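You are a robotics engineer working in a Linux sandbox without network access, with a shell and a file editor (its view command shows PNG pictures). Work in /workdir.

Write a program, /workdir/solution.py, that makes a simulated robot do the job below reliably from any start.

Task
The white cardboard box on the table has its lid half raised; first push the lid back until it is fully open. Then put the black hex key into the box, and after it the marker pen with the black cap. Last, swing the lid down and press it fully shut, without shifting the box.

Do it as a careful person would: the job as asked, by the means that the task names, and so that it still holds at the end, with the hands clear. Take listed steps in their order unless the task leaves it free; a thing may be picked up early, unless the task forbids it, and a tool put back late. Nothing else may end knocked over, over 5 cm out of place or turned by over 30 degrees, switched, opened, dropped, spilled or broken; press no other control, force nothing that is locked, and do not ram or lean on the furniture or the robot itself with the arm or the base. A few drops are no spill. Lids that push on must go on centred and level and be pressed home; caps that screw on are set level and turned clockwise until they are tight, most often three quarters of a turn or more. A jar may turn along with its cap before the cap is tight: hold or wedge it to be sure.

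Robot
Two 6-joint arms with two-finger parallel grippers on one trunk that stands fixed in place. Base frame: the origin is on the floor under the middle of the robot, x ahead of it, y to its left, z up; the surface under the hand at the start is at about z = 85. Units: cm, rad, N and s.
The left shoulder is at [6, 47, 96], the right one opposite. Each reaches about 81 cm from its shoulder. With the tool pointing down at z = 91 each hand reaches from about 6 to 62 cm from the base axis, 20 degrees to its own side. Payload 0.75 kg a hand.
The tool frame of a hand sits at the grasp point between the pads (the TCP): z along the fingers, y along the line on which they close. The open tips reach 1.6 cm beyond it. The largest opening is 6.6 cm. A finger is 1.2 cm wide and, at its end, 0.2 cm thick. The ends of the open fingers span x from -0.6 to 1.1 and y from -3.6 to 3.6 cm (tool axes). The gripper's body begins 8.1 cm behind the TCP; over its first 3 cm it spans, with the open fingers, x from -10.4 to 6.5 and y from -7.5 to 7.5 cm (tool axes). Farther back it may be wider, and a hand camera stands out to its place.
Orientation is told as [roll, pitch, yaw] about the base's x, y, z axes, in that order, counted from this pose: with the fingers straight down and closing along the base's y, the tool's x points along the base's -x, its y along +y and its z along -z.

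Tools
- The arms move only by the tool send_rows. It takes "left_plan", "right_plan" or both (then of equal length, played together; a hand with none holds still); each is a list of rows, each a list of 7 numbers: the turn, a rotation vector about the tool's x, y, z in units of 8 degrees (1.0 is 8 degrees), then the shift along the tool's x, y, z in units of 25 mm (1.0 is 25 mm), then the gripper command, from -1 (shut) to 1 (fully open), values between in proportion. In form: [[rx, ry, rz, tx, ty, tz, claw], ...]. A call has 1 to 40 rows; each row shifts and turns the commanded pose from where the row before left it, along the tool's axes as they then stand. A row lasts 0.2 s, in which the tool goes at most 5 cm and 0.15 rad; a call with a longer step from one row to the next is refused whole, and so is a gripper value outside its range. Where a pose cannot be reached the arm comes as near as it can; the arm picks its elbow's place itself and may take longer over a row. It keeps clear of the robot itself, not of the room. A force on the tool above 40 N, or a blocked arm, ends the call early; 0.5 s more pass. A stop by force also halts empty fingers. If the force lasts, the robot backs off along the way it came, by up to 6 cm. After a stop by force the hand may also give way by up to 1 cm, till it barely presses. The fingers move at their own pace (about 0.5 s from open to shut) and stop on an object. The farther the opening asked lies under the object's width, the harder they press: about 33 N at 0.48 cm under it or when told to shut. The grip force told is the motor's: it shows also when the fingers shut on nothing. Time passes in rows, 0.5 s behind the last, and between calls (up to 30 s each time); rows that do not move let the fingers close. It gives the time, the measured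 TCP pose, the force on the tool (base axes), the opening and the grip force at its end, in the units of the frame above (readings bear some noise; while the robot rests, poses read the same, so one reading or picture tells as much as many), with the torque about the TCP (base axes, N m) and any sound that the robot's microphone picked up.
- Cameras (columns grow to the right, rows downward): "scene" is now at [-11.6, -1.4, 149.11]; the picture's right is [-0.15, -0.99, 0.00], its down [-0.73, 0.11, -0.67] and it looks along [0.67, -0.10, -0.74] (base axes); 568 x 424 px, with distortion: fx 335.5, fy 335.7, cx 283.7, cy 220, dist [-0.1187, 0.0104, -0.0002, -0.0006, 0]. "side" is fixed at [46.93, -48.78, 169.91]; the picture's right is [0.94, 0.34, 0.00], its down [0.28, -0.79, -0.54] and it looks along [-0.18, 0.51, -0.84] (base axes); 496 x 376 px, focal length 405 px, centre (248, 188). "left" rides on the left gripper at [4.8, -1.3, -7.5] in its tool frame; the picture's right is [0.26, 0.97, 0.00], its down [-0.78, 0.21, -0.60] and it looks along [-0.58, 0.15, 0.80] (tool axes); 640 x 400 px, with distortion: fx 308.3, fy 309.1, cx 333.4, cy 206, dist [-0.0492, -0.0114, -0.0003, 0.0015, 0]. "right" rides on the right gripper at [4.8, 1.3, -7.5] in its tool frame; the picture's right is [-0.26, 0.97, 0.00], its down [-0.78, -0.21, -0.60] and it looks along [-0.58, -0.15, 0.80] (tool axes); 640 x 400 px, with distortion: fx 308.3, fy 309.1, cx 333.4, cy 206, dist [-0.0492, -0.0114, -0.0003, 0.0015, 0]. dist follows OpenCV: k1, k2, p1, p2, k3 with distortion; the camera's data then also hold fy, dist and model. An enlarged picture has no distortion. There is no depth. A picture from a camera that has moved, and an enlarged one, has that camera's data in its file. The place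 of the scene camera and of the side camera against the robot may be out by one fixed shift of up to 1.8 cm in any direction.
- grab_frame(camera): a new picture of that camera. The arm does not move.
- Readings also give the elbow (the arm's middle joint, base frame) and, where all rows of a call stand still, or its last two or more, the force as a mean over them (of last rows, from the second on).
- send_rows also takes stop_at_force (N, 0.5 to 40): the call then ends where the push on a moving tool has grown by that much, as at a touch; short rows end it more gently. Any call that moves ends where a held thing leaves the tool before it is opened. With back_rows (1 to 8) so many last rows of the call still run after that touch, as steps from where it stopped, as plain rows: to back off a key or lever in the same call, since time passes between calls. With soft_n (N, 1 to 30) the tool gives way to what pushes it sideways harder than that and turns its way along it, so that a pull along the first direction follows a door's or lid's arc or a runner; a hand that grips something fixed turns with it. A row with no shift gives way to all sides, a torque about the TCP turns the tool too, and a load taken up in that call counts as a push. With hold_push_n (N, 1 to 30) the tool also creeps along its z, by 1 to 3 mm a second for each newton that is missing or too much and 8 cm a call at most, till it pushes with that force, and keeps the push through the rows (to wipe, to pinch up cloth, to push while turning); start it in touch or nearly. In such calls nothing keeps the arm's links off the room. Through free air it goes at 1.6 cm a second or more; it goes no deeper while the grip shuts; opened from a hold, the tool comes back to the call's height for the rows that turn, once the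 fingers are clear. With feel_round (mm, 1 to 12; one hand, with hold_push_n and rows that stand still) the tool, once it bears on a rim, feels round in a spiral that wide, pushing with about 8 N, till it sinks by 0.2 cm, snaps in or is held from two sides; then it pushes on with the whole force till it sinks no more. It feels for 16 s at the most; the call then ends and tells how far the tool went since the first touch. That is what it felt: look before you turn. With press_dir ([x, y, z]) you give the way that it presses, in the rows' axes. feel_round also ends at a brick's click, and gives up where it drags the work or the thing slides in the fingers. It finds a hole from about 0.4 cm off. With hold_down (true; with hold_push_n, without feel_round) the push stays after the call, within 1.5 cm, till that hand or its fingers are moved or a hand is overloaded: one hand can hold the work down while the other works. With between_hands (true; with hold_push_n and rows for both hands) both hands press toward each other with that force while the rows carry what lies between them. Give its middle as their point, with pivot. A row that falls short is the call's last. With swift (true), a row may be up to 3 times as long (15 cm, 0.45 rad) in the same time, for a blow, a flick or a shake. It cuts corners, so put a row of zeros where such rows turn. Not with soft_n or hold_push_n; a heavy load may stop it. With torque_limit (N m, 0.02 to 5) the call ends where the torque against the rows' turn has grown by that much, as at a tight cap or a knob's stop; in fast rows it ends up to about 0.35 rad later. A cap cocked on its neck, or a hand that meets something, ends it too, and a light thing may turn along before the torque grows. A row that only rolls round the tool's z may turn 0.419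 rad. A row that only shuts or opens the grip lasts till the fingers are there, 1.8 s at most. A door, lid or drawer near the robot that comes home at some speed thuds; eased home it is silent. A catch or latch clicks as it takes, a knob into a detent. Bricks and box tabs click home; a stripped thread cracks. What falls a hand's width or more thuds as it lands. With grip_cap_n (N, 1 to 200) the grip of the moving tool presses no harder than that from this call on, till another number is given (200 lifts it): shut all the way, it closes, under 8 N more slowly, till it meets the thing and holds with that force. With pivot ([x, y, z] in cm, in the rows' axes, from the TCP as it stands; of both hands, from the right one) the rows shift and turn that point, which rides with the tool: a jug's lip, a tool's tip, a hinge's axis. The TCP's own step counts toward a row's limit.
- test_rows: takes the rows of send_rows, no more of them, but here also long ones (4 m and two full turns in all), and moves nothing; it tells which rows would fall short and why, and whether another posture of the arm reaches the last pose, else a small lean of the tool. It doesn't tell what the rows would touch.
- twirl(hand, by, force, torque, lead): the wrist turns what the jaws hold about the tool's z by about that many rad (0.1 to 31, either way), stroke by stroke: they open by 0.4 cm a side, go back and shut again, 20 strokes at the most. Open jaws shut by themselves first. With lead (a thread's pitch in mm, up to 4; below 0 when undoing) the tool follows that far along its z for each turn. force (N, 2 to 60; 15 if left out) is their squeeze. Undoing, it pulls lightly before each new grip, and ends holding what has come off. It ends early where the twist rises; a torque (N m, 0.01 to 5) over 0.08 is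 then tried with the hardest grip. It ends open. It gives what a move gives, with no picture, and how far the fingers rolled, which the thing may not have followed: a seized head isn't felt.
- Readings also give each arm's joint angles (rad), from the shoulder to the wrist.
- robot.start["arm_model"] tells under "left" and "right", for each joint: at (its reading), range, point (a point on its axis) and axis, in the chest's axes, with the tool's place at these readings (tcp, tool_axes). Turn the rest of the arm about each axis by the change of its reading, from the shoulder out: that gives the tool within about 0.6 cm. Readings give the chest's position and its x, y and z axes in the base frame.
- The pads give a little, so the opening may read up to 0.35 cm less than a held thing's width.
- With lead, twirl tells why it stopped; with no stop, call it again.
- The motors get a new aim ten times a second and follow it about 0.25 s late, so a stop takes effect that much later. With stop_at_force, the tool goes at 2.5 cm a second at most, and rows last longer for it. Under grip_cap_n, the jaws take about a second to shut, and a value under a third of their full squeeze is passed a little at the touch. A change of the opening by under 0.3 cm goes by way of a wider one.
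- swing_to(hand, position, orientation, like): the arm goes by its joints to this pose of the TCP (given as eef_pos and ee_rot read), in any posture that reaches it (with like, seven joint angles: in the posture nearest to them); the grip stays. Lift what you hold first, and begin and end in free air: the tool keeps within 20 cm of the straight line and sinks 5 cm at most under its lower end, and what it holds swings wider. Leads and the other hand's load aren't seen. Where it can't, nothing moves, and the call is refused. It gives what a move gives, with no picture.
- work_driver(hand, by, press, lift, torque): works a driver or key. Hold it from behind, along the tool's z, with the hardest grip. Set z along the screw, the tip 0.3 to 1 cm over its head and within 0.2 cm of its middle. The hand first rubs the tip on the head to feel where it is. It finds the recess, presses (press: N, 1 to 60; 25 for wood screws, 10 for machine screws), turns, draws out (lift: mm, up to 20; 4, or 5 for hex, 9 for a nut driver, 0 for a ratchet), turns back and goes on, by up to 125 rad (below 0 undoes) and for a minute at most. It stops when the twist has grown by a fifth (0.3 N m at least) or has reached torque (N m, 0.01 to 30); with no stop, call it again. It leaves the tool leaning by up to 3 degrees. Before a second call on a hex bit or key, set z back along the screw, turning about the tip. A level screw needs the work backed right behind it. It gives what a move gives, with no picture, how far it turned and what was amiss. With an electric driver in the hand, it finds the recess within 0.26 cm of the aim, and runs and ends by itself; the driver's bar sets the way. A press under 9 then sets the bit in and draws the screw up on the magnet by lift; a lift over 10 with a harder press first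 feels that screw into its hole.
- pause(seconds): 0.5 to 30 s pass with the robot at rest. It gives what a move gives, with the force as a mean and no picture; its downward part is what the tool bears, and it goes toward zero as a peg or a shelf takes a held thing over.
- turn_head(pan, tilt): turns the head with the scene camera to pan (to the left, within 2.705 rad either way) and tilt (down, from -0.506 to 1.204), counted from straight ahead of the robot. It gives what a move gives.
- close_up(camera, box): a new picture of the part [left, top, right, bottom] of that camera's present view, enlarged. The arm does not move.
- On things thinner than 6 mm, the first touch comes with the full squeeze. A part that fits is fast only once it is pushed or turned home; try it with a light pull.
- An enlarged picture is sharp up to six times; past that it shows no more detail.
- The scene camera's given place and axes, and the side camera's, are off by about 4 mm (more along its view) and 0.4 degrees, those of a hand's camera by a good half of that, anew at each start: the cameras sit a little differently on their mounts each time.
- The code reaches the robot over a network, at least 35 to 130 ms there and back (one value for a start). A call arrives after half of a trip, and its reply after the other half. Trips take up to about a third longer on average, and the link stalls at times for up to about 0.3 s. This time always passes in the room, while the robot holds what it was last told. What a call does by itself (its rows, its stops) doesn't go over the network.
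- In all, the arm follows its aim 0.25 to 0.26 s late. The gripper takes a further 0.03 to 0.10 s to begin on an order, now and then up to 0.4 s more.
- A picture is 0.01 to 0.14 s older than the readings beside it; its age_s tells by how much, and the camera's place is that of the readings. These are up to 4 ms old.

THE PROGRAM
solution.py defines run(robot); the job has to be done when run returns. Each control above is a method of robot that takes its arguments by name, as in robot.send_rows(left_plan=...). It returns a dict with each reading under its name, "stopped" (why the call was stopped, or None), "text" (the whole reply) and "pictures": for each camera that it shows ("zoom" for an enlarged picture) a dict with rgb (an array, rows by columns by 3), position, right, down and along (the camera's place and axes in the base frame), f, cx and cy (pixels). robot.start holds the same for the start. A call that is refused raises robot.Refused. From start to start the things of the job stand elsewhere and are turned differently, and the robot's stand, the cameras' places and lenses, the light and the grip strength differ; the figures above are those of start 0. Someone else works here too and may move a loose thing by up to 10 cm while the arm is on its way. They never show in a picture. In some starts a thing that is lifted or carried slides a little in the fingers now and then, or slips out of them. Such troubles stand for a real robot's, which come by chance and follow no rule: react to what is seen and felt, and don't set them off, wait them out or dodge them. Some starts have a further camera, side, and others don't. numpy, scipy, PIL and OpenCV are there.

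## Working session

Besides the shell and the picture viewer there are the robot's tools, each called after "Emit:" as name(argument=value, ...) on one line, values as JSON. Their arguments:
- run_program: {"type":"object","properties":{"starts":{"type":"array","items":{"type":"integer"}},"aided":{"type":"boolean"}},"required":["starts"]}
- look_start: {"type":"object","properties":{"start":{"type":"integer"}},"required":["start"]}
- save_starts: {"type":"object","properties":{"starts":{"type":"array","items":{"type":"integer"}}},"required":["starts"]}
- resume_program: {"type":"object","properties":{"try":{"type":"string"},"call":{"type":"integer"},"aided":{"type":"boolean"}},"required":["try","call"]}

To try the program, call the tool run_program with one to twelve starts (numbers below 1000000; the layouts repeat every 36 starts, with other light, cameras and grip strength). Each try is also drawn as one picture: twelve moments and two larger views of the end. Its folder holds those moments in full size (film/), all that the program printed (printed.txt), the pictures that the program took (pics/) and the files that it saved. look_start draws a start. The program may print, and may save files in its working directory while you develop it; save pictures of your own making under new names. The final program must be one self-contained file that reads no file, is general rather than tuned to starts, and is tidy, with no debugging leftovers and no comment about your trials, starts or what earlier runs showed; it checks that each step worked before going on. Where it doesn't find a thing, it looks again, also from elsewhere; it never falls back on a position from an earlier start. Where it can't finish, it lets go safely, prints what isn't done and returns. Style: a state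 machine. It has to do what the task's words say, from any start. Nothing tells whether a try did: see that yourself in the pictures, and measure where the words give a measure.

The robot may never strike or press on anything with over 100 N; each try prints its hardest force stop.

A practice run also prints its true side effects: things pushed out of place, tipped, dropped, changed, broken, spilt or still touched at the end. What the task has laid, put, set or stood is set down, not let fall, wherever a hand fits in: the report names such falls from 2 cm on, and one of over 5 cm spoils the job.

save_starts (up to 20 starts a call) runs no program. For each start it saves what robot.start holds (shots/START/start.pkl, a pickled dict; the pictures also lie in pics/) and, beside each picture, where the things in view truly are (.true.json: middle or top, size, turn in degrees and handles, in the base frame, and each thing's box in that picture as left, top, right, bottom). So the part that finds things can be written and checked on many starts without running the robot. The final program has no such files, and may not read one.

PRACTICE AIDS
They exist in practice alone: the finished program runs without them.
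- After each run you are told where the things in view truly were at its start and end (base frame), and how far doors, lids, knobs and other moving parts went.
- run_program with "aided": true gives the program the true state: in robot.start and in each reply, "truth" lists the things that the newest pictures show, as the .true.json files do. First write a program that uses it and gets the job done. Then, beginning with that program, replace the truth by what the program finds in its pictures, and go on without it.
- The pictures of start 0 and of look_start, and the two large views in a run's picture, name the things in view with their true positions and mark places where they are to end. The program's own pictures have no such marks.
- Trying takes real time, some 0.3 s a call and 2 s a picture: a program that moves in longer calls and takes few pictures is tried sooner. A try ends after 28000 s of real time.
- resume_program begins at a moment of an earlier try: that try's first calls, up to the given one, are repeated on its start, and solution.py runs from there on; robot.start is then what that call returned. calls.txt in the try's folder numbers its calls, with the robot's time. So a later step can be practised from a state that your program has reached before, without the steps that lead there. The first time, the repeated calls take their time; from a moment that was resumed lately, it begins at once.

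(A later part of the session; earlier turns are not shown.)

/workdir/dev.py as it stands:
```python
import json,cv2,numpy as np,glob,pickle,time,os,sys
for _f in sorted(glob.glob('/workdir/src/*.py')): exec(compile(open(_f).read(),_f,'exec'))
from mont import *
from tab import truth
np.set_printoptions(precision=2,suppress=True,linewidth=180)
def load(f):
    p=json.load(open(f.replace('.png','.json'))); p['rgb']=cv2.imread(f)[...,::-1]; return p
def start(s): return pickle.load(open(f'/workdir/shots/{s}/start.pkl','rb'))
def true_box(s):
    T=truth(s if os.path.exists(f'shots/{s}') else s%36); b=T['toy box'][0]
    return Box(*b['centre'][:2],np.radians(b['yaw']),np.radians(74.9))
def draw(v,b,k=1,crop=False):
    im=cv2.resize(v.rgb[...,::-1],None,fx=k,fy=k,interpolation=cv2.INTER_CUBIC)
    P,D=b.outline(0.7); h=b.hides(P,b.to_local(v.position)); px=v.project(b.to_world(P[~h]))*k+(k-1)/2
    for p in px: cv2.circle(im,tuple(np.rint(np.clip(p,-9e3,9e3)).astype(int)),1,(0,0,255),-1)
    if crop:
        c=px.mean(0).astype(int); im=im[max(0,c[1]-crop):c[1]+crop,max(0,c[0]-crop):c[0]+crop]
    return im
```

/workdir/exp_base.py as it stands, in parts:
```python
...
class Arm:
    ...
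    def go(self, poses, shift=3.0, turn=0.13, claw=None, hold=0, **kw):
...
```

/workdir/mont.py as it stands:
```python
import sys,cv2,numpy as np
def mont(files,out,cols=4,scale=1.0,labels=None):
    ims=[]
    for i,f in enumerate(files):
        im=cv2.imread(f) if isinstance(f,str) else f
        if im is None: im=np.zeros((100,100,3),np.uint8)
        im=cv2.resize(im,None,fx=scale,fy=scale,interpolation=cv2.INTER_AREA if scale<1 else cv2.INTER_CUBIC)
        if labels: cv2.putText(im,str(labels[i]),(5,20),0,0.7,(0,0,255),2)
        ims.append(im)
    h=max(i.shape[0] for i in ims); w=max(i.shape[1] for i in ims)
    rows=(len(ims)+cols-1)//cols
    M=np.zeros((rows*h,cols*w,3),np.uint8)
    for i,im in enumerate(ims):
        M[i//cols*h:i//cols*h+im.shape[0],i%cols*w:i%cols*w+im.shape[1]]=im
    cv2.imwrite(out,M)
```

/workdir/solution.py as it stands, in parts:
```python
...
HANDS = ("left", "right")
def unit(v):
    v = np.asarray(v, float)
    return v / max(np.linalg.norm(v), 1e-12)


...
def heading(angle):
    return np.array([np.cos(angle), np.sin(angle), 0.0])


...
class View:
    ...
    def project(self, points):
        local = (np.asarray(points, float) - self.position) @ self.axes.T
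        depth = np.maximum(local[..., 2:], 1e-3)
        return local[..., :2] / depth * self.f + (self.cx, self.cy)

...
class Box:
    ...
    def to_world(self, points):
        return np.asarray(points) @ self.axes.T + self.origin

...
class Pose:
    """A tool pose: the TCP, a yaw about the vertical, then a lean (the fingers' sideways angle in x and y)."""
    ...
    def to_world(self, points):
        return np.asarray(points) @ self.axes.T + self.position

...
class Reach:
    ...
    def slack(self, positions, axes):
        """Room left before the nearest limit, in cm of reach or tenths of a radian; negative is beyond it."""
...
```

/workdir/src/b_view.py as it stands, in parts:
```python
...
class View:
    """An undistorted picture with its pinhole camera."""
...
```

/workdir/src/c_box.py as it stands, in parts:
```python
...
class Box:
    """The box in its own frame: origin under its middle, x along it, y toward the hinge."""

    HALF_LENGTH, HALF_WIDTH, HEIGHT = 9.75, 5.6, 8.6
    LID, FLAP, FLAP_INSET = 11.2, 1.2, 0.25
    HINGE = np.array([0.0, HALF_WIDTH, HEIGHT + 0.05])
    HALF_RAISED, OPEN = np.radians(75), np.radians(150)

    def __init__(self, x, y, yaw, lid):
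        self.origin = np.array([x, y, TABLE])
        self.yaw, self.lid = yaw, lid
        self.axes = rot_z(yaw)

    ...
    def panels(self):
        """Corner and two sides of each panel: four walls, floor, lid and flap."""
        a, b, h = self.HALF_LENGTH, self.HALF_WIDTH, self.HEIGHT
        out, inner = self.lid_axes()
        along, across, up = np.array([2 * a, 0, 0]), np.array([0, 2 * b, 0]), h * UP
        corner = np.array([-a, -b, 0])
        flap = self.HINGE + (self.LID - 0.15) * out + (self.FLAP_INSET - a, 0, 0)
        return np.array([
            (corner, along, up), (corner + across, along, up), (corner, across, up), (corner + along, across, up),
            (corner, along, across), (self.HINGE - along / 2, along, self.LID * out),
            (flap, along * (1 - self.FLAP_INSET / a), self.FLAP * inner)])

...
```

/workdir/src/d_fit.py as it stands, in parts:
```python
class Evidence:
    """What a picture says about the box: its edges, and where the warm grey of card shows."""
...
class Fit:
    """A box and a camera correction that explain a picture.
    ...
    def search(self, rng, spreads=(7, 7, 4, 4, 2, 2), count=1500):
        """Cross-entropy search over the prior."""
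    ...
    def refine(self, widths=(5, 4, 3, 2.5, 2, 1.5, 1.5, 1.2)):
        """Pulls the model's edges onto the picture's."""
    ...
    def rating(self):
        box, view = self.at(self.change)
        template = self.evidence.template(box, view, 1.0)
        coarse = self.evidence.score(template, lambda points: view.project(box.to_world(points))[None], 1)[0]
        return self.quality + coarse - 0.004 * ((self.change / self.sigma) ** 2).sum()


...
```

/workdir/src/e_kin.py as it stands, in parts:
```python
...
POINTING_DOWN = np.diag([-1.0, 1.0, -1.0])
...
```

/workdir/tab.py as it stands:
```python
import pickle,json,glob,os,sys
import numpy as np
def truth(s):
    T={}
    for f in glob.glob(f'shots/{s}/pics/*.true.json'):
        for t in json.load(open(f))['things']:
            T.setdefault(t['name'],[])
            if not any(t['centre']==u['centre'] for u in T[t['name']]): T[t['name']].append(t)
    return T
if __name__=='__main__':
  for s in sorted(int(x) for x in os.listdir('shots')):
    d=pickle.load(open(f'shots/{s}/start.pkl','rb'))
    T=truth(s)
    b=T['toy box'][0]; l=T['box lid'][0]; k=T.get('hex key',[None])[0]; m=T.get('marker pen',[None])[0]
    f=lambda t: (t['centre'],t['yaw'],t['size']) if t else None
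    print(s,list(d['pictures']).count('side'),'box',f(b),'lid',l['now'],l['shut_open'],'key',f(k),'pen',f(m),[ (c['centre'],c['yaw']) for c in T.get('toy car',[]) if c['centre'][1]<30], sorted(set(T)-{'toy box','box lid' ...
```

```bash
cd /workdir; cat > t4.py <<'E'
from dev import *
rng=np.random.default_rng(0); ims=[]; d=np.radians
out=[]
for run in sys.argv[1:]:
  D=pickle.load(open(f'runs/{run}/log.pkl','rb')); T={t['name']:t for t in D['truth']}; b=T['toy box']
  box=Box(*b['centre'][:2],d(b['yaw']),d(74.9))
  for e in D['log']:
    t=time.time(); h=e['hand']; v=View(e['pic']); ev=Evidence(v,box); tcp=np.array(e['r'][h+'_eef_pos'])
    R=Rotation.from_euler('xyz', e['r'][h+'_ee_rot']).as_matrix()@POINTING_DOWN
    fits=[Fit(ev,box,[0,0,0,d(.2),d(3),d(3),d(3),.8,.8,.8],tcp).search(rng).refine() for k in range(3)]
    r=[f.rating() for f in fits]; f=fits[np.argmax(r)]
    print(h[0],'turn',np.degrees(f.change[4:7]),'tool',np.degrees(f.change[4:7]@R),'shift',f.change[7:],'q %.2f seen %.2f'%(f.quality,f.seen),np.array(r),'sd %.2f %.2f'%(np.degrees(f.spread[4:7].max()),f.spread[7:].max()),np.array(e['r'][h+'_joint angles'])[[0,1,3,4,5,6]])
    ims.append(draw(f.view,f.box)); out.append(dict(run=run,hand=h,turn=f.change[4:7],shift=f.change[7:],q=e['r'][h+'_joint angles'],tcp=tcp,R=R,quality=f.quality,spread=f.spread,cmd=e['cmd'],model=D['model'][h],force=e['r'][h+'_contact_force']))
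pickle.dump(out,open('cal.pkl','wb'))
mont(ims[:28:2][:12],'v/a.png',4,0.65)
E
python3 t4.py 005_start0 005_start36
```

```text
l turn [1.74 0.91 0.52] tool [-0.06  1.92 -0.65] shift [-0.06  0.36  0.65] q 0.74 seen 0.92 [1.81 1.81 1.81] sd 0.22 0.10 [ 0.74  0.44  0.78  0.03  2.05 -0.27]
l turn [1.34 1.03 0.53] tool [ 0.49  1.64 -0.44] shift [0.11 0.48 0.43] q 0.73 seen 0.87 [1.8 1.8 1.8] sd 0.20 0.09 [ 0.89  0.33  0.96 -0.05  1.84 -0.33]
l turn [ 1.24  1.   -0.26] tool [-1.59  0.06  0.25] shift [0.35 1.06 0.59] q 0.70 seen 0.97 [1.78 1.78 1.79] sd 0.22 0.10 [ 1.06  0.43  0.69 -0.05  1.72  1.73]
l turn [1.43 0.13 0.12] tool [-1.43 -0.19 -0.1 ] shift [0.11 0.5  0.39] q 0.74 seen 0.72 [1.68 1.68 1.68] sd 0.28 0.15 [ 1.06  0.43  0.76 -0.03  1.96  1.27]
l turn [1.76 0.3  0.14] tool [-1.78 -0.01 -0.11] shift [-0.12  0.54  0.39] q 0.72 seen 0.72 [1.64 1.64 1.64] sd 0.27 0.15 [0.92 0.18 1.09 0.03 1.79 1.09]
l turn [3.4  1.8  0.95] tool [ 2.25  3.25 -0.34] shift [ 0.2  -0.21  0.72] q 0.59 seen 0.78 [1.46 1.49 1.48] sd 0.23 0.10 [ 0.72  0.41  0.74 -0.07  1.75 -1.03]
l turn [ 2.17  0.41 -0.07] tool [-0.29  2.19 -0.08] shift [-0.05  0.27  0.8 ] q 0.69 seen 0.91 [1.77 1.77 1.77] sd 0.19 0.10 [ 0.7   0.43  0.67  0.17  1.95 -0.48]
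l turn [ 1.27  0.34 -0.58] tool [-1.29  0.6   0.22] shift [0.05 0.6  0.52] q 0.68 seen 0.60 [1.45 1.45 1.45] sd 0.34 0.17 [0.79 0.43 0.81 0.21 2.09 0.69]
l turn [2.25 2.93 0.86] tool [-3.71  0.03 -0.78] shift [0.88 0.47 0.4 ] q 0.61 seen 0.82 [1.58 1.58 1.58] sd 0.18 0.07 [ 0.97  0.49  0.68 -0.12  1.63  1.77]
l turn [1.42 0.43 0.79] tool [-1.1   1.23 -0.36] shift [-0.03  0.49  0.49] q 0.72 seen 0.70 [1.6 1.6 1.6] sd 0.26 0.13 [ 0.98  0.49  0.68 -0.35  2.05  0.35]
l turn [1.36 0.72 0.15] tool [-0.5   1.45 -0.15] shift [0.19 0.59 0.52] q 0.70 seen 0.87 [1.7 1.7 1.7] sd 0.24 0.13 [ 0.9   0.48  0.71 -0.03  2.1   0.14]
l turn [1.42 1.9  0.45] tool [ 2.34  0.23 -0.54] shift [0.11 0.39 0.36] q 0.59 seen 0.92 [1.46 1.46 1.46] sd 0.21 0.08 [ 0.65  0.5   0.7   0.04  1.86 -1.47]
l turn [1.91 1.41 0.03] tool [ 2.14  1.02 -0.02] shift [0.3  0.38 0.58] q 0.59 seen 0.54 [1.33 1.33 1.34] sd 0.50 0.26 [ 0.81  0.52  0.68  0.01  1.8  -1.24]
l turn [1.95 1.9  0.48] tool [ 2.4   1.26 -0.53] shift [0.29 0.08 0.24] q 0.63 seen 0.50 [1.37 1.36 1.36] sd 0.60 0.36 [ 0.7   0.44  0.69  0.05  1.71 -1.22]
r turn [ 0.22  3.   -0.23] tool [-1.59  2.3   1.14] shift [ 0.06 -0.66  0.97] q 0.77 seen 0.93 [1.85 1.84 1.85] sd 0.24 0.14 [ 1.13  0.4   0.72 -0.02  1.68  0.55]
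r turn [ 0.3   2.74 -0.06] tool [-0.99  2.47  0.74] shift [ 0.11 -0.53  1.14] q 0.77 seen 0.96 [1.86 1.87 1.86] sd 0.21 0.11 [1.08 0.48 0.69 0.07 1.72 0.82]
r turn [1.61 2.83 0.15] tool [-2.42 -1.9   1.07] shift [-0.2  -0.82  0.81] q 0.57 seen 0.69 [1.32 1.3  1.32] sd 0.23 0.10 [ 0.95  0.56  0.63 -0.07  1.56 -0.8 ]
r turn [ 0.26  2.86 -0.34] tool [0.33 2.32 1.71] shift [ 0.11 -0.63  0.8 ] q 0.75 seen 0.83 [1.75 1.76 1.75] sd 0.20 0.10 [1.06 0.55 0.68 0.04 1.36 1.2 ]
r turn [ 0.54  2.57 -0.19] tool [-1.3   1.97  1.16] shift [-0.07 -0.71  1.24] q 0.69 seen 0.90 [1.71 1.7  1.71] sd 0.22 0.09 [0.94 0.54 0.67 0.21 1.6  0.62]
r turn [2.77 3.41 1.04] tool [ 0.93 -4.15  1.51] shift [-0.01 -1.1   0.31] q 0.65 seen 0.69 [1.35 1.34 1.34] sd 0.20 0.07 [ 0.92  0.54  0.67 -0.    1.35 -1.76]
r turn [ 0.7   5.26 -0.73] tool [2.01 4.2  2.64] shift [ 0.57 -0.71  1.18] q 0.67 seen 0.83 [1.6  1.59 1.6 ] sd 0.19 0.09 [ 1.04  0.55  0.67 -0.01  1.5   1.55]
r turn [ 0.37  2.95 -1.01] tool [-0.05  2.42  1.99] shift [-0.16 -0.54  1.11] q 0.69 seen 0.88 [1.7 1.7 1.7] sd 0.18 0.08 [ 1.05  0.56  0.67 -0.06  1.49  1.  ]
r turn [-0.05  2.83 -0.27] tool [0.59 2.26 1.63] shift [ 0.07 -0.57  1.13] q 0.75 seen 0.91 [1.78 1.77 1.78] sd 0.21 0.10 [0.98 0.52 0.67 0.23 1.49 1.23]
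r turn [-0.02  3.03 -0.26] tool [1.38 2.23 1.54] shift [ 0.02 -0.65  0.93] q 0.78 seen 0.82 [1.77 1.77 1.77] sd 0.22 0.12 [1.11 0.51 0.69 0.07 1.48 1.62]
r turn [ 0.37  2.81 -0.3 ] tool [-2.03  1.83  0.81] shift [ 0.11 -0.48  1.12] q 0.76 seen 0.86 [1.76 1.75 1.75] sd 0.23 0.12 [1.06 0.5  0.65 0.14 1.84 0.41]
r turn [ 0.06  3.38 -0.14] tool [0.91 2.49 2.1 ] shift [ 0.21 -0.76  0.99] q 0.78 seen 0.78 [1.71 1.71 1.7 ] sd 0.28 0.17 [1.09 0.51 0.66 0.15 1.34 1.41]
r turn [ 0.02  3.14 -0.53] tool [1.63 2.23 1.6 ] shift [-0.01 -0.57  0.93] q 0.75 seen 0.89 [1.8  1.81 1.81] sd 0.19 0.11 [ 1.11  0.51  0.64 -0.14  1.51  1.59]
r turn [ 0.62  2.94 -0.78] tool [-2.63  0.43  1.6 ] shift [-0.07 -0.3   0.96] q 0.71 seen 0.84 [1.7 1.7 1.7] sd 0.20 0.08 [ 1.06  0.52  0.7  -0.03  1.62 -0.2 ]
l turn [1.61 0.77 0.27] tool [-0.14  1.75 -0.41] shift [-0.04  0.19  0.4 ] q 0.72 seen 0.93 [1.82 1.82 1.82] sd 0.22 0.10 [ 0.74  0.44  0.79  0.03  2.04 -0.27]
l turn [1.23 0.85 0.34] tool [ 0.37  1.46 -0.26] shift [0.16 0.27 0.18] q 0.73 seen 0.86 [1.81 1.81 1.81] sd 0.20 0.09 [ 0.89  0.33  0.97 -0.05  1.83 -0.34]
l turn [ 1.17  1.   -0.29] tool [-1.54  0.11  0.27] shift [0.3  0.84 0.43] q 0.67 seen 0.93 [1.74 1.74 1.75] sd 0.22 0.11 [ 1.06  0.45  0.67 -0.05  1.73  1.73]
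l turn [ 1.83  0.26 -0.15] tool [-1.84 -0.16  0.18] shift [0.07 0.52 0.2 ] q 0.75 seen 0.72 [1.68 1.68 1.68] sd 0.27 0.15 [ 1.05  0.43  0.77 -0.03  1.96  1.27]
l turn [2.08 0.2  0.01] tool [-2.08 -0.15  0.03] shift [-0.11  0.37  0.11] q 0.71 seen 0.74 [1.65 1.64 1.65] sd 0.27 0.15 [0.91 0.19 1.09 0.03 1.79 1.08]
l turn [1.7  1.4  0.54] tool [ 1.62  1.56 -0.27] shift [ 0.17 -0.03  0.33] q 0.71 seen 0.76 [1.65 1.59 1.59] sd 0.21 0.09 [ 0.72  0.41  0.73 -0.08  1.76 -1.03]
l turn [ 1.94  0.5  -0.08] tool [-0.14  2.   -0.09] shift [-0.06  0.11  0.5 ] q 0.72 seen 0.89 [1.83 1.83 1.83] sd 0.19 0.09 [ 0.7   0.44  0.67  0.18  1.94 -0.48]
l turn [ 1.56  0.25 -0.07] tool [-1.45  0.53 -0.35] shift [-0.16  0.29  0.3 ] q 0.67 seen 0.59 [1.43 1.43 1.43] sd 0.35 0.18 [0.79 0.43 0.81 0.21 2.09 0.69]
l turn [2.66 2.93 1.06] tool [-4.   -0.32 -0.86] shift [0.94 0.2  0.12] q 0.57 seen 0.78 [1.52 1.53 1.51] sd 0.19 0.08 [ 0.97  0.49  0.68 -0.12  1.63  1.77]
l turn [1.47 0.46 0.39] tool [-1.1   1.15  0.04] shift [0.11 0.47 0.26] q 0.68 seen 0.67 [1.57 1.57 1.57] sd 0.28 0.14 [ 0.98  0.48  0.7  -0.35  2.04  0.36]
l turn [ 1.11  0.8  -0.16] tool [-0.3   1.34  0.19] shift [0.21 0.56 0.3 ] q 0.69 seen 0.86 [1.67 1.67 1.67] sd 0.24 0.13 [ 0.9   0.48  0.72 -0.03  2.09  0.14]
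l turn [1.16 1.81 0.6 ] tool [ 2.12  0.07 -0.69] shift [0.03 0.14 0.12] q 0.60 seen 0.90 [1.55 1.55 1.55] sd 0.21 0.08 [ 0.65  0.49  0.72  0.04  1.85 -1.47]
l turn [1.45 2.26 0.23] tool [ 2.66  0.25 -0.35] shift [0.38 0.15 0.05] q 0.60 seen 0.52 [1.36 1.36 1.36] sd 0.55 0.27 [ 0.81  0.53  0.67  0.01  1.8  -1.25]
l turn [ 1.43  1.45 -0.47] tool [1.93 0.7  0.39] shift [0.34 0.51 0.55] q 0.63 seen 0.51 [1.38 1.39 1.38] sd 0.62 0.36 [ 0.7   0.45  0.7   0.05  1.72 -1.22]
r turn [0.99 2.95 0.23] tool [-2.32  1.92  0.82] shift [-0.17 -1.06  0.68] q 0.72 seen 0.94 [1.79 1.79 1.79] sd 0.25 0.14 [ 1.13  0.4   0.71 -0.02  1.69  0.55]
r turn [ 0.58  3.   -0.25] tool [-1.29  2.59  1.01] shift [-0.12 -0.61  0.87] q 0.72 seen 0.95 [1.77 1.77 1.77] sd 0.22 0.11 [1.08 0.48 0.7  0.06 1.72 0.82]
r turn [1.82 3.27 0.3 ] tool [-2.82 -2.2   1.15] shift [-0.13 -1.    0.25] q 0.63 seen 0.71 [1.32 1.31 1.34] sd 0.22 0.10 [ 0.95  0.56  0.64 -0.07  1.54 -0.8 ]
r turn [ 0.51  3.03 -0.56] tool [0.14 2.36 2.03] shift [ 0.01 -0.5   0.69] q 0.69 seen 0.83 [1.7  1.7  1.69] sd 0.22 0.11 [1.06 0.55 0.68 0.04 1.36 1.2 ]
r turn [ 0.55  2.64 -0.05] tool [-1.34  2.07  1.08] shift [-0.25 -0.68  1.2 ] q 0.66 seen 0.92 [1.68 1.68 1.68] sd 0.22 0.09 [0.93 0.53 0.67 0.22 1.6  0.62]
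r turn [2.34 3.37 0.86] tool [ 0.59 -3.87  1.49] shift [ 0.21 -1.19  0.13] q 0.60 seen 0.74 [1.34 1.34 1.33] sd 0.19 0.07 [ 0.92  0.54  0.69  0.    1.35 -1.77]
r turn [ 1.4   5.48 -0.58] tool [1.51 4.76 2.72] shift [ 0.62 -0.72  0.95] q 0.64 seen 0.85 [1.58 1.57 1.58] sd 0.19 0.09 [ 1.04  0.54  0.69 -0.01  1.49  1.55]
r turn [ 0.72  2.78 -0.42] tool [-0.55  2.42  1.49] shift [-0.16 -0.6   0.68] q 0.68 seen 0.89 [1.71 1.71 1.71] sd 0.18 0.07 [ 1.05  0.55  0.68 -0.06  1.48  1.  ]
r turn [ 0.22  2.79 -0.15] tool [0.34 2.34 1.5 ] shift [-0.09 -0.49  1.13] q 0.70 seen 0.91 [1.74 1.74 1.74] sd 0.22 0.10 [0.98 0.52 0.68 0.23 1.49 1.23]
r turn [-0.01  2.84 -0.21] tool [1.29 2.11 1.42] shift [-0.19 -0.49  0.93] q 0.73 seen 0.82 [1.72 1.72 1.71] sd 0.23 0.13 [1.11 0.5  0.69 0.08 1.49 1.62]
r turn [ 0.53  2.92 -0.  ] tool [-2.25  1.85  0.57] shift [-0.13 -0.68  1.  ] q 0.71 seen 0.84 [1.68 1.68 1.68] sd 0.24 0.12 [1.05 0.5  0.66 0.14 1.83 0.41]
r turn [ 0.37  3.24 -0.02] tool [0.57 2.54 1.96] shift [ 0.04 -0.63  0.95] q 0.74 seen 0.78 [1.66 1.67 1.67] sd 0.29 0.17 [1.09 0.5  0.68 0.15 1.33 1.41]
r turn [ 0.17  3.04 -0.51] tool [1.45 2.23 1.57] shift [-0.13 -0.49  0.79] q 0.70 seen 0.90 [1.76 1.76 1.76] sd 0.20 0.11 [ 1.11  0.5   0.66 -0.14  1.5   1.59]
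r turn [ 0.48  3.23 -0.53] tool [-2.91  0.64  1.43] shift [-0.13 -0.47  0.76] q 0.68 seen 0.86 [1.68 1.68 1.68] sd 0.20 0.08 [ 1.06  0.51  0.7  -0.02  1.62 -0.2 ]
```

View /workdir/v/a.png

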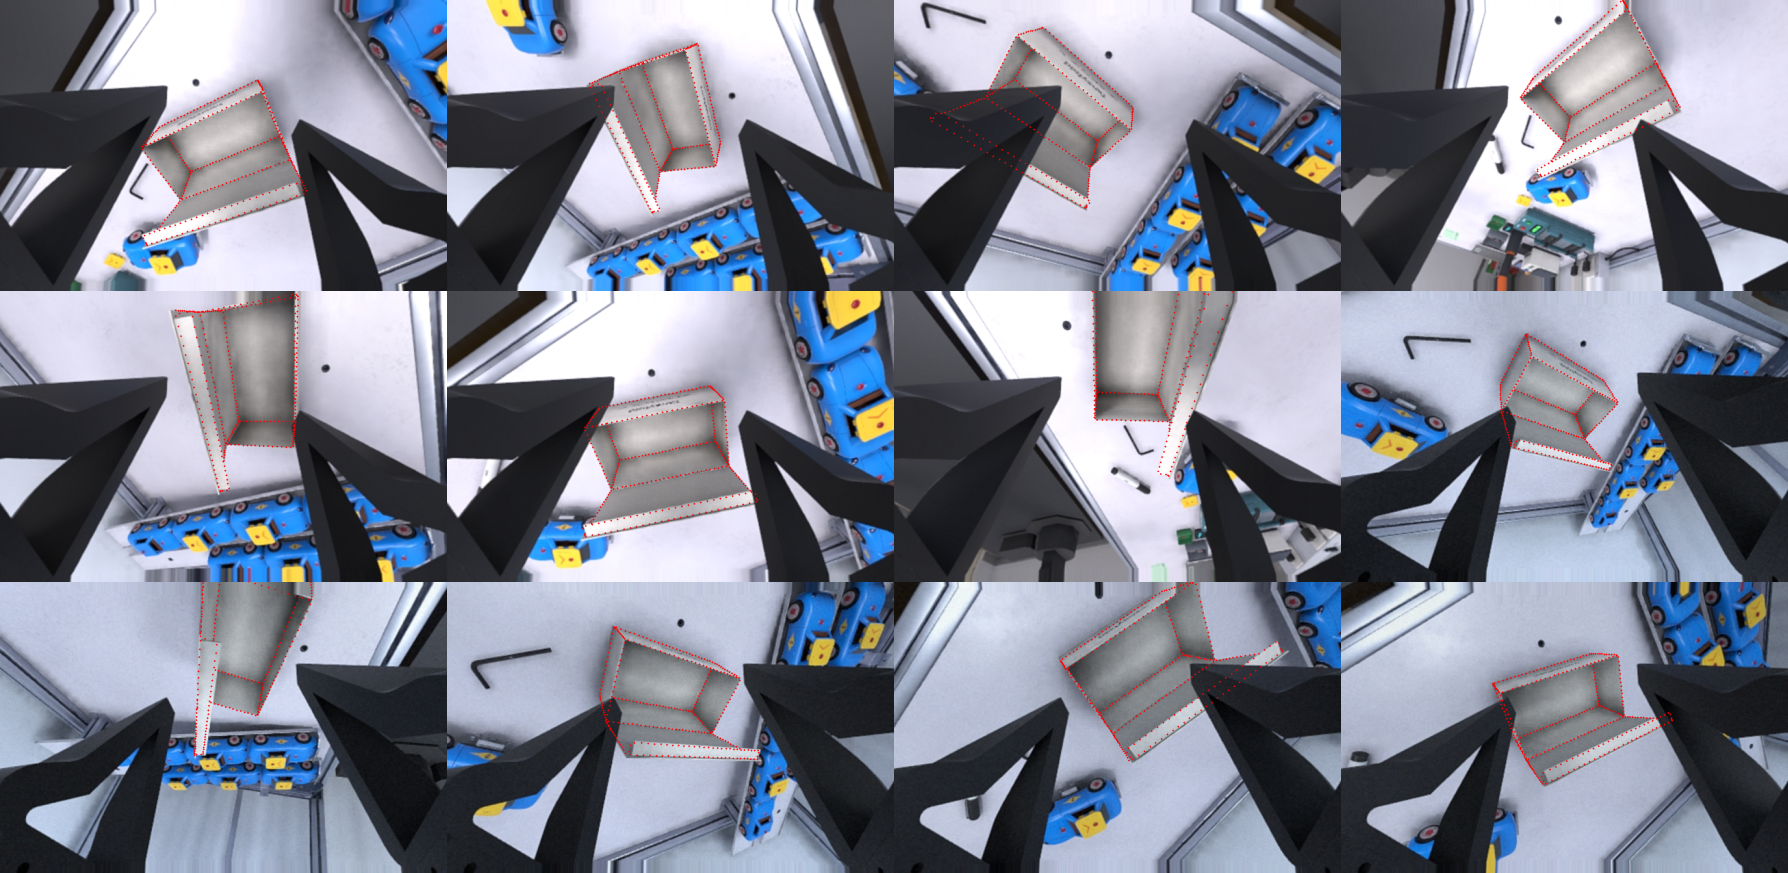

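```bash
cd /workdir; sed -i 's/LID, FLAP, FLAP_INSET = 11.2, 1.2, 0.25/LID, FLAP, FLAP_INSET, FLAP_SETBACK = 11.2, 1.4, 0.4, 0.2/; s/(self.LID - 0.15)/(self.LID - self.FLAP_SETBACK)/' src/c_box.py; cat > t5.py <<'E'
from dev import *
rng=np.random.default_rng(0); d=np.radians
fits=[]
for run in ['005_start0','005_start36']:
  D=pickle.load(open(f'runs/{run}/log.pkl','rb'))
  box=Box(43.9,7.6,d(-108),d(74.9))
  for e in D['log'][::2 if run[-1]=='6' else 1]:
    h=e['hand']; v=View(e['pic']); ev=Evidence(v,box); tcp=np.array(e['r'][h+'_eef_pos'])
    fs=[Fit(ev,box,[0,0,0,d(.05),d(3),d(3),d(3),.8,.8,.8],tcp).search(rng).refine() for k in range(2)]
    fits.append(max(fs,key=lambda f:f.rating()))
def total(commit=False):
    q=[]
    for f in fits:
        c=f.change.copy(); f.refine((2.5,1.5,1.2,1.0)); q.append(f.quality)
        if not commit: f.change=c
    return np.mean(q)
def setp(n,v):
    if n=='HZ': Box.HINGE[2]=v
    elif n=='HY': Box.HINGE[1]=v
    else: setattr(Box,n,v)
P=dict(FLAP=1.4,FLAP_INSET=.4,FLAP_SETBACK=.2,LID=11.2,HZ=8.65,HY=5.6,HEIGHT=8.6,HALF_WIDTH=5.6)
for it in range(2):
  for n in P:
    vals=P[n]+np.array([-.2,-.1,-.05,0,.05,.1,.2]); qs=[]
    for v in vals: setp(n,v); qs.append(total())
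    P[n]=vals[np.argmax(qs)]; setp(n,P[n]); total(True); print(n,round(P[n],2),np.round(np.array(qs)*100,1))
for f in fits[:28]: print(np.degrees(f.change[4:7]),f.change[7:],round(f.quality,2))
E
python3 t5.py
```

```text
FLAP 1.45 [65.6 69.3 71.2 72.4 72.4 71.5 72.4]
FLAP_INSET 0.2 [72.7 72.5 72.6 72.6 72.6 72.6 72.6]
FLAP_SETBACK 0.15 [72.2 72.9 73.  72.7 72.1 71.6 71.6]
LID 11.0 [74.4 73.8 73.5 73.  72.4 71.7 69.3]
HZ 8.6 [74.3 74.7 74.7 74.4 73.9 73.3 69.1]
HY 5.55 [74.9 74.7 75.  74.8 74.  72.4 67.8]
HEIGHT 8.6 [73.1 74.8 75.1 75.1 74.7 74.  73.9]
HALF_WIDTH 5.7 [65.8 71.7 73.9 75.1 74.9 75.5 69. ]
FLAP 1.45 [67.5 72.4 74.5 75.6 75.  73.4 69.3]
FLAP_INSET 0.4 [75.5 75.6 75.6 75.6 75.7 75.7 75.7]
FLAP_SETBACK 0.15 [73.5 74.8 75.5 75.6 75.4 74.8 73.3]
LID 10.95 [75.1 75.6 75.6 75.6 75.5 75.2 72.7]
HZ 8.55 [74.4 75.4 75.6 75.6 75.5 74.9 69.1]
HY 5.5 [73.3 75.5 75.8 75.6 75.1 72.3 69.1]
HEIGHT 8.6 [74.1 75.6 75.8 75.8 75.3 74.8 72.6]
HALF_WIDTH 5.65 [70.4 75.9 76.5 75.8 74.  71.1 65. ]
[1.24 0.02 0.53] [-0.44  0.55  0.37] 0.85
[1.12 0.07 0.45] [-0.26  0.57  0.11] 0.8
[ 1.09 -0.13 -0.19] [-0.13  1.13  0.2 ] 0.75
[ 1.54 -0.51  0.37] [-0.03  0.44 -0.1 ] 0.81
[ 1.6  -0.31  0.42] [-0.38  0.49  0.01] 0.76
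[1.44 1.7  0.45] [0.07 0.4  0.27] 0.7
[ 1.64 -0.51  0.04] [-0.5   0.48  0.55] 0.77
[ 1.3  -0.35 -0.26] [-0.19  0.53  0.1 ] 0.82
[1.93 1.83 0.14] [0.45 0.76 0.09] 0.68
[ 1.34 -0.08  0.82] [-0.22  0.51  0.17] 0.8
[ 1.06 -0.23  0.21] [-0.17  0.68  0.13] 0.8
[1.37 1.44 0.38] [-0.08  0.44  0.41] 0.66
[1.04 0.01 0.14] [-0.24  0.8   0.54] 0.73
[1.64 1.19 0.18] [-0.02  0.31  0.3 ] 0.76
[-0.15  2.01 -0.37] [-0.42 -0.39  0.61] 0.85
[0.45 1.57 0.08] [-0.36 -0.64  0.65] 0.84
[ 2.32  3.5  -0.11] [-0.1  -0.91  0.51] 0.58
[ 0.17  2.02 -0.27] [-0.21 -0.58  0.5 ] 0.85
[ 0.44  1.75 -0.27] [-0.39 -0.6   1.  ] 0.78
[2.55 3.52 0.51] [-0.13 -0.97  0.28] 0.64
[-0.03  2.16 -0.62] [-0.32 -0.52  0.65] 0.81
[ 0.74  2.13 -0.67] [-0.33 -0.62  0.68] 0.78
[-0.11  1.96 -0.22] [-0.3  -0.53  0.87] 0.81
[-0.11  2.2  -0.46] [-0.29 -0.51  0.54] 0.84
[ 0.47  1.77 -0.24] [-0.29 -0.5   0.65] 0.84
[-0.16  2.2  -0.22] [-0.33 -0.6   0.59] 0.87
[ 0.05  2.15 -0.54] [-0.4  -0.53  0.54] 0.78
[ 0.54  2.14 -0.65] [-0.35 -0.27  0.7 ] 0.75
```

```bash
cd /workdir; cat > t6.py <<'E'
from dev import *
rng=np.random.default_rng(0); d=np.radians
D=pickle.load(open(f'runs/005_start0/log.pkl','rb')); box=Box(43.9,7.6,d(-108),d(74.9)); ims=[]
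Box.LID=11.0; Box.FLAP=1.45; Box.FLAP_SETBACK=.15; Box.HINGE[:]=(0,5.55,8.6)
for i in (8,16,19,11):
    e=D['log'][i]
    h=e['hand']; v=View(e['pic']); ev=Evidence(v,box); tcp=np.array(e['r'][h+'_eef_pos'])
    fs=[Fit(ev,box,[0,0,0,d(.05),d(3),d(3),d(3),.8,.8,.8],tcp).search(rng).refine() for k in range(2)]
    f=max(fs,key=lambda f:f.rating()); print(f.quality,np.degrees(f.change[4:7]))
    ims.append(draw(f.view,f.box,3,380))
mont(ims,'v/a.png',2,0.9)
E
python3 t6.py
```

```text
0.685334689198866 [2.1  1.97 0.19]
0.6312128113285342 [ 2.18  3.11 -0.72]
0.7493095847412647 [2.45 3.57 0.31]
0.6729405325863239 [1.18 1.64 0.6 ]
```

View /workdir/v/a.png

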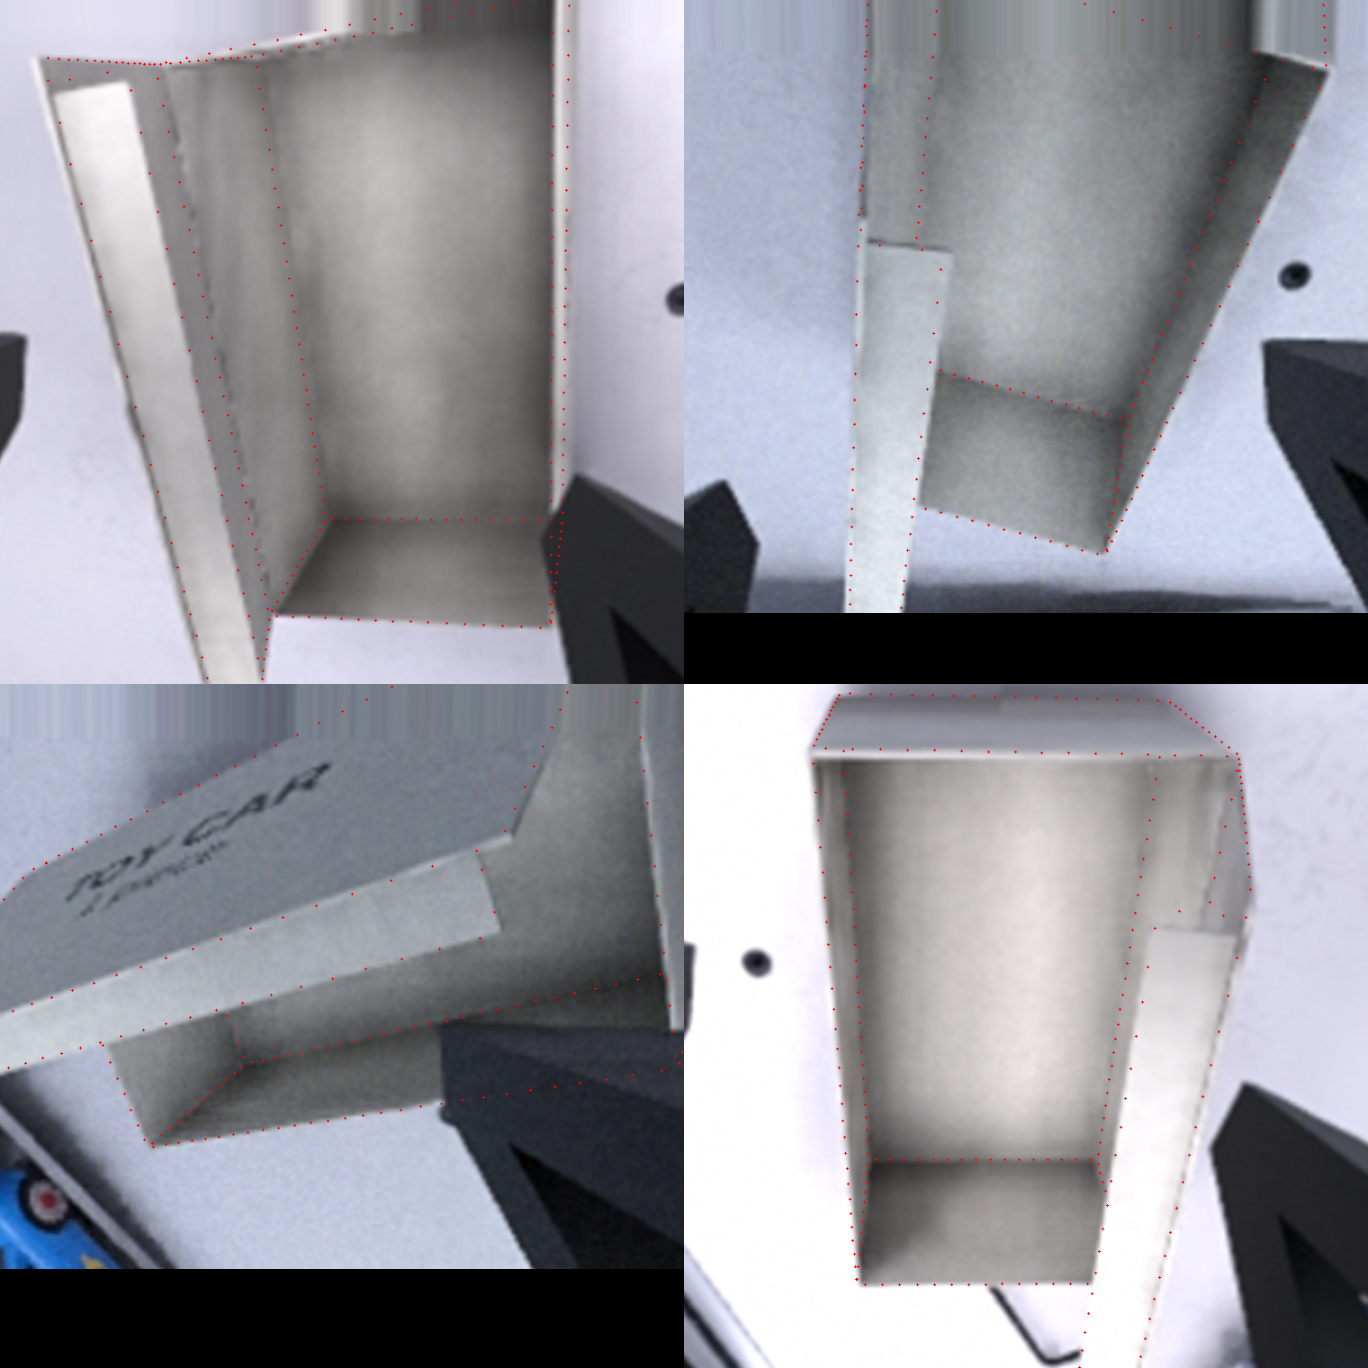

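```bash
cd /workdir; cat > exp2.py <<'E'
def run(robot):
    A={h:Arm(robot,h) for h in HANDS}; log=[]
    A['left'].go([Pose(A['left'].reach.shoulder+(22,0,20),0)])
    a=A['right']
    robot.turn_head(pan=0,tilt=0.5)
    sv=View(robot.grab_frame(camera='scene')['pictures']['scene'])
    P=np.array([36,-12,118.])
    d=unit(P-sv.position); el=np.arcsin(-d[2]); az=np.arctan2(d[1],d[0])
    for yaw,claw in ((az,1),(az,-1),(az+np.pi/2,-1),(az+np.pi/2,1),(az+np.pi/4,1)):
        p=Pose(P,yaw,-0*heading(az)[:2]); p=Pose(P,yaw,(0.12,0.2))
        r=a.go([p],claw=claw,hold=4)
        c=sv.project(a.pose.to_world([0,0,-7])); 
        g=robot.close_up(camera='scene',box=[int(c[0]-110),int(c[1]-82),int(c[0]+110),int(c[1]+82)])
        g2=robot.grab_frame(camera='right')
        log.append(dict(pose=(a.pose.position,a.pose.axes),pic=g['pictures']['zoom'],hand=g2['pictures']['right'],opening=r['right_opening']))
    # seen square on, from the side and from the front
    for yaw,claw in ((az+np.pi/2,-1),(az,-1),(az,1)):
        P=np.array([22,-14,124.]); d=unit(P+(0,0,6)-sv.position); az2=np.arctan2(d[1],d[0])
        p=Pose(P,yaw-az+az2,(0.25,0.4))
        print(a.reach.slack(p.position,p.axes))
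        r=a.go([p],claw=claw,hold=4)
        c=sv.project(a.pose.to_world([0,0,-7])); 
        g=robot.close_up(camera='scene',box=[int(c[0]-150),int(c[1]-112),int(c[0]+150),int(c[1]+112)])
        log.append(dict(pose=(a.pose.position,a.pose.axes),pic=g['pictures']['zoom'],opening=r['right_opening']))
    pickle.dump(log,open('log.pkl','wb'))
E
cat src/[a-e]_*.py exp_base.py exp2.py > solution.py
```

```text
(no output)
```

Emit:
run_program(starts=[14])

```text
start 14: the program crashed; ended at 23 s after 20 calls; force stops 0; side effects: none; picture: runs/006_start14/film.png
truly, at the start (base frame, cm): box lid middle [41.7, 16.8, 99.7], turned to 74.9 degrees (shut 0.0, open 150.0); hex key middle [44.1, -7.4, 85.2], turned 138.0 degrees; toy box middle [44.7, 14.2, 89.3], turned 49.0 degrees; marker pen middle [38.6, -28.2, 85.9], turned -66.0 degrees; front left wheel middle [42.3, 37.5, 87.8], turned to 0.1 degrees (shut 0.0, open 360.0); car roof middle [48.2, 41.1, 93.3], turned -90.0 degrees; toy car middle [46.9, 41.2, 90.4], turned -90.0 degrees; rear left wheel middle [52.2, 37.4, 89.4], turned to 0.1 degrees (shut 0.0, open 360.0); direction switch middle [66.6, -61.5, 103.9], slid to -0.5 (shut -0.5, open 0.5); front left wheel middle [58.5, 37.5, 90.5], turned to 0.3 degrees (shut 0.0, open 360.0); parts tray middle [58.2, -60.0, 86.2], turned -92.0 degrees; front left wheel middle [39.4, 51.3, 87.8], turned to 0.1 degrees (shut 0.0, open 360.0); car roof middle [64.3, 41.1, 95.9], turned -90.0 degrees; car roof middle [45.4, 54.9, 93.3], turned -91.0 degrees; cordless screwdriver middle [68.5, -61.5, 97.5], turned -90.0 degrees
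truly, at the end (base frame, cm): box lid middle [41.7, 16.8, 99.7], turned to 74.9 degrees (shut 0.0, open 150.0); hex key middle [44.1, -7.4, 85.2], turned 138.0 degrees; toy box middle [44.7, 14.2, 89.3], turned 49.0 degrees; marker pen middle [38.6, -28.2, 85.9], turned -66.0 degrees; car roof middle [45.4, 54.9, 93.3], turned -91.0 degrees; front left wheel middle [39.4, 51.3, 87.8], turned to 0.1 degrees (shut 0.0, open 360.0); car roof middle [48.2, 41.1, 93.3], turned -90.0 degrees; toy car middle [44.1, 54.9, 90.4], turned -91.0 degrees; front left wheel middle [42.3, 37.5, 87.8], turned to 0.1 degrees (shut 0.0, open 360.0); toy car middle [46.9, 41.2, 90.4], turned -90.0 degrees; rear left wheel middle [49.3, 51.2, 89.4], turned to 0.1 degrees (shut 0.0, open 360.0); rear left wheel middle [52.2, 37.4, 89.4], turned to 0.1 degrees (shut 0.0, open 360.0); front left wheel middle [55.6, 51.1, 90.5], turned to 0.3 degrees (shut 0.0, open 360.0); car roof middle [61.5, 54.7, 95.9], turned -91.0 degrees; front left wheel middle [58.5, 37.5, 90.5], turned to 0.3 degrees (shut 0.0, open 360.0); toy car middle [60.2, 54.7, 93.0], turned -91.0 degrees
truly, parts that move: box lid turns from 0 (shut) to 150 (open) degrees: 74.9 at the start, 74.9 to 74.9 on the way, 74.9 at the end; front left wheel turns from 0 (shut) to 360 (open) degrees: 0.1 at the start, 0.1 to 0.1 on the way, 0.1 at the end; rear left wheel turns from 0 (shut) to 360 (open) degrees: 0.1 at the start, 0.1 to 0.1 on the way, 0.1 at the end; direction switch slides from -5 (shut) to 5 (open) mm: -5 at the start, -5 to -5 on the way, -5 at the end; front left wheel turns from 0 (shut) to 360 (open) degrees: 0.3 at the start, 0.3 to 0.3 on the way, 0.3 at the end; front left wheel turns from 0 (shut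) to 360 (open) degrees: 0.1 at the start, 0.1 to 0.1 on the way, 0.1 at the end; rear left wheel turns from 0 (shut) to 360 (open) degrees: 0.1 at the start, 0.1 to 0.1 on the way, 0.1 at the end; rear left wheel turns from 0 (shut) to 360 (open) degrees: 0.1 at the start, 0.1 to 0.1 on the way, 0.1 at the end
5.13271911993094
Traceback (most recent call last):
  File "solution.py", line 525, in run
    g=robot.close_up(camera='scene',box=[int(c[0]-150),int(c[1]-112),int(c[0]+150),int(c[1]+112)])
Refused: 606 is not a number from 0 to 568
```

```bash
cd /workdir; ls runs/006_start14/pics | grep png; python3 -c "
from mont import *
import glob
z=sorted(glob.glob('runs/006_start14/pics/*zoom.png')); r=sorted(glob.glob('runs/006_start14/pics/*right.png'))
ims=[(255*(cv2.imread(f)/255.)**0.6).astype('uint8') for f in z+r[2:3]]
mont(ims,'v/a.png',3,1)"
```

```text
000_left.png
000_right.png
000_scene.png
000_side.png
003_scene.png
005_zoom.png
006_right.png
009_zoom.png
010_right.png
012_zoom.png
013_right.png
016_zoom.png
017_right.png
019_zoom.png
020_right.png
```

View /workdir/v/a.png

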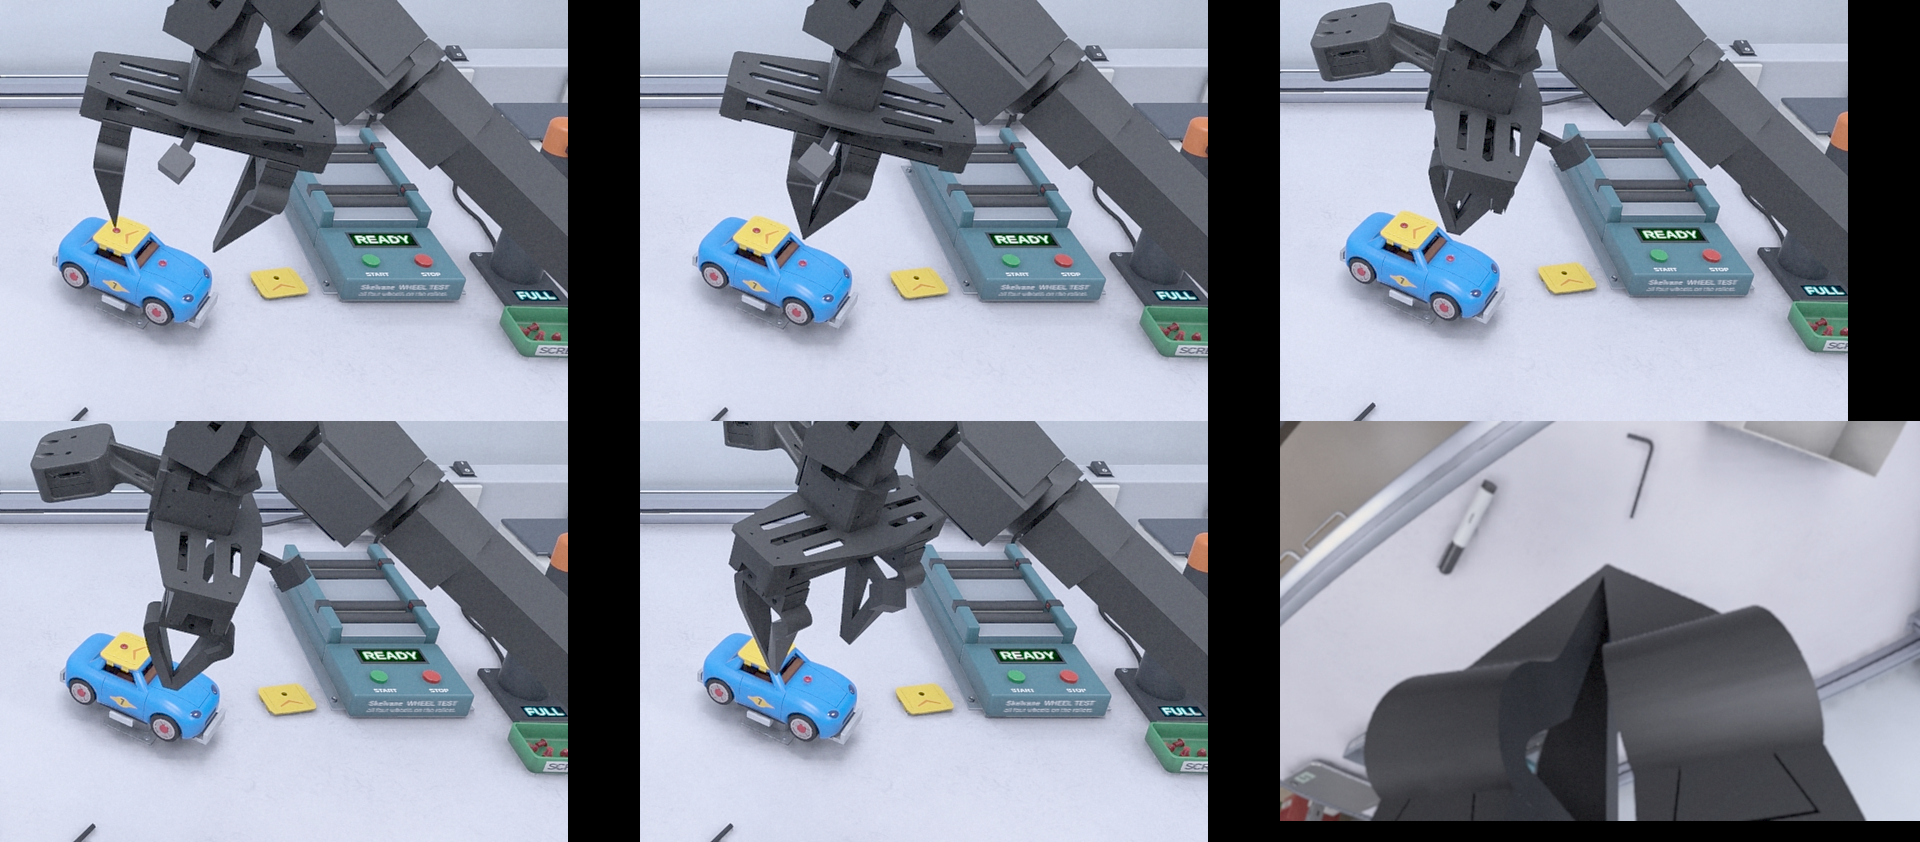

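```bash
cd /workdir; cat > exp2.py <<'E'
def run(robot):
    A={h:Arm(robot,h) for h in HANDS}; log=[]
    A['left'].go([Pose(A['left'].reach.shoulder+(22,0,20),0)])
    a=A['right']
    robot.turn_head(pan=0,tilt=0.6)
    sv=View(robot.grab_frame(camera='scene')['pictures']['scene'])
    P=np.array([36,6,116.]); d=unit(P-(0,6,0)-sv.position); el=np.arcsin(-d[2])
    a.go([Pose((30,-20,120),0,(0.1,0.7))])
    for k,claw in ((0,1),(0,-1),(1,-1),(1,1),(2,1),(2,-1)):
        p=Pose(P,-el+k*np.pi/2,(0,np.pi/2))
        print(p.axes.T@d)
        r=a.go([p],claw=claw,hold=4)
        c=sv.project(a.pose.to_world([0,0,-7])); 
        g=robot.close_up(camera='scene',box=[int(c[0]-110),int(c[1]-82),int(c[0]+110),int(c[1]+82)])
        log.append(dict(pose=(a.pose.position,a.pose.axes),pic=g['pictures']['zoom'],opening=r['right_opening']))
    pickle.dump(log,open('log.pkl','wb'))
E
cat src/[a-e]_*.py exp_base.py exp2.py > solution.py
```

```text
(no output)
```

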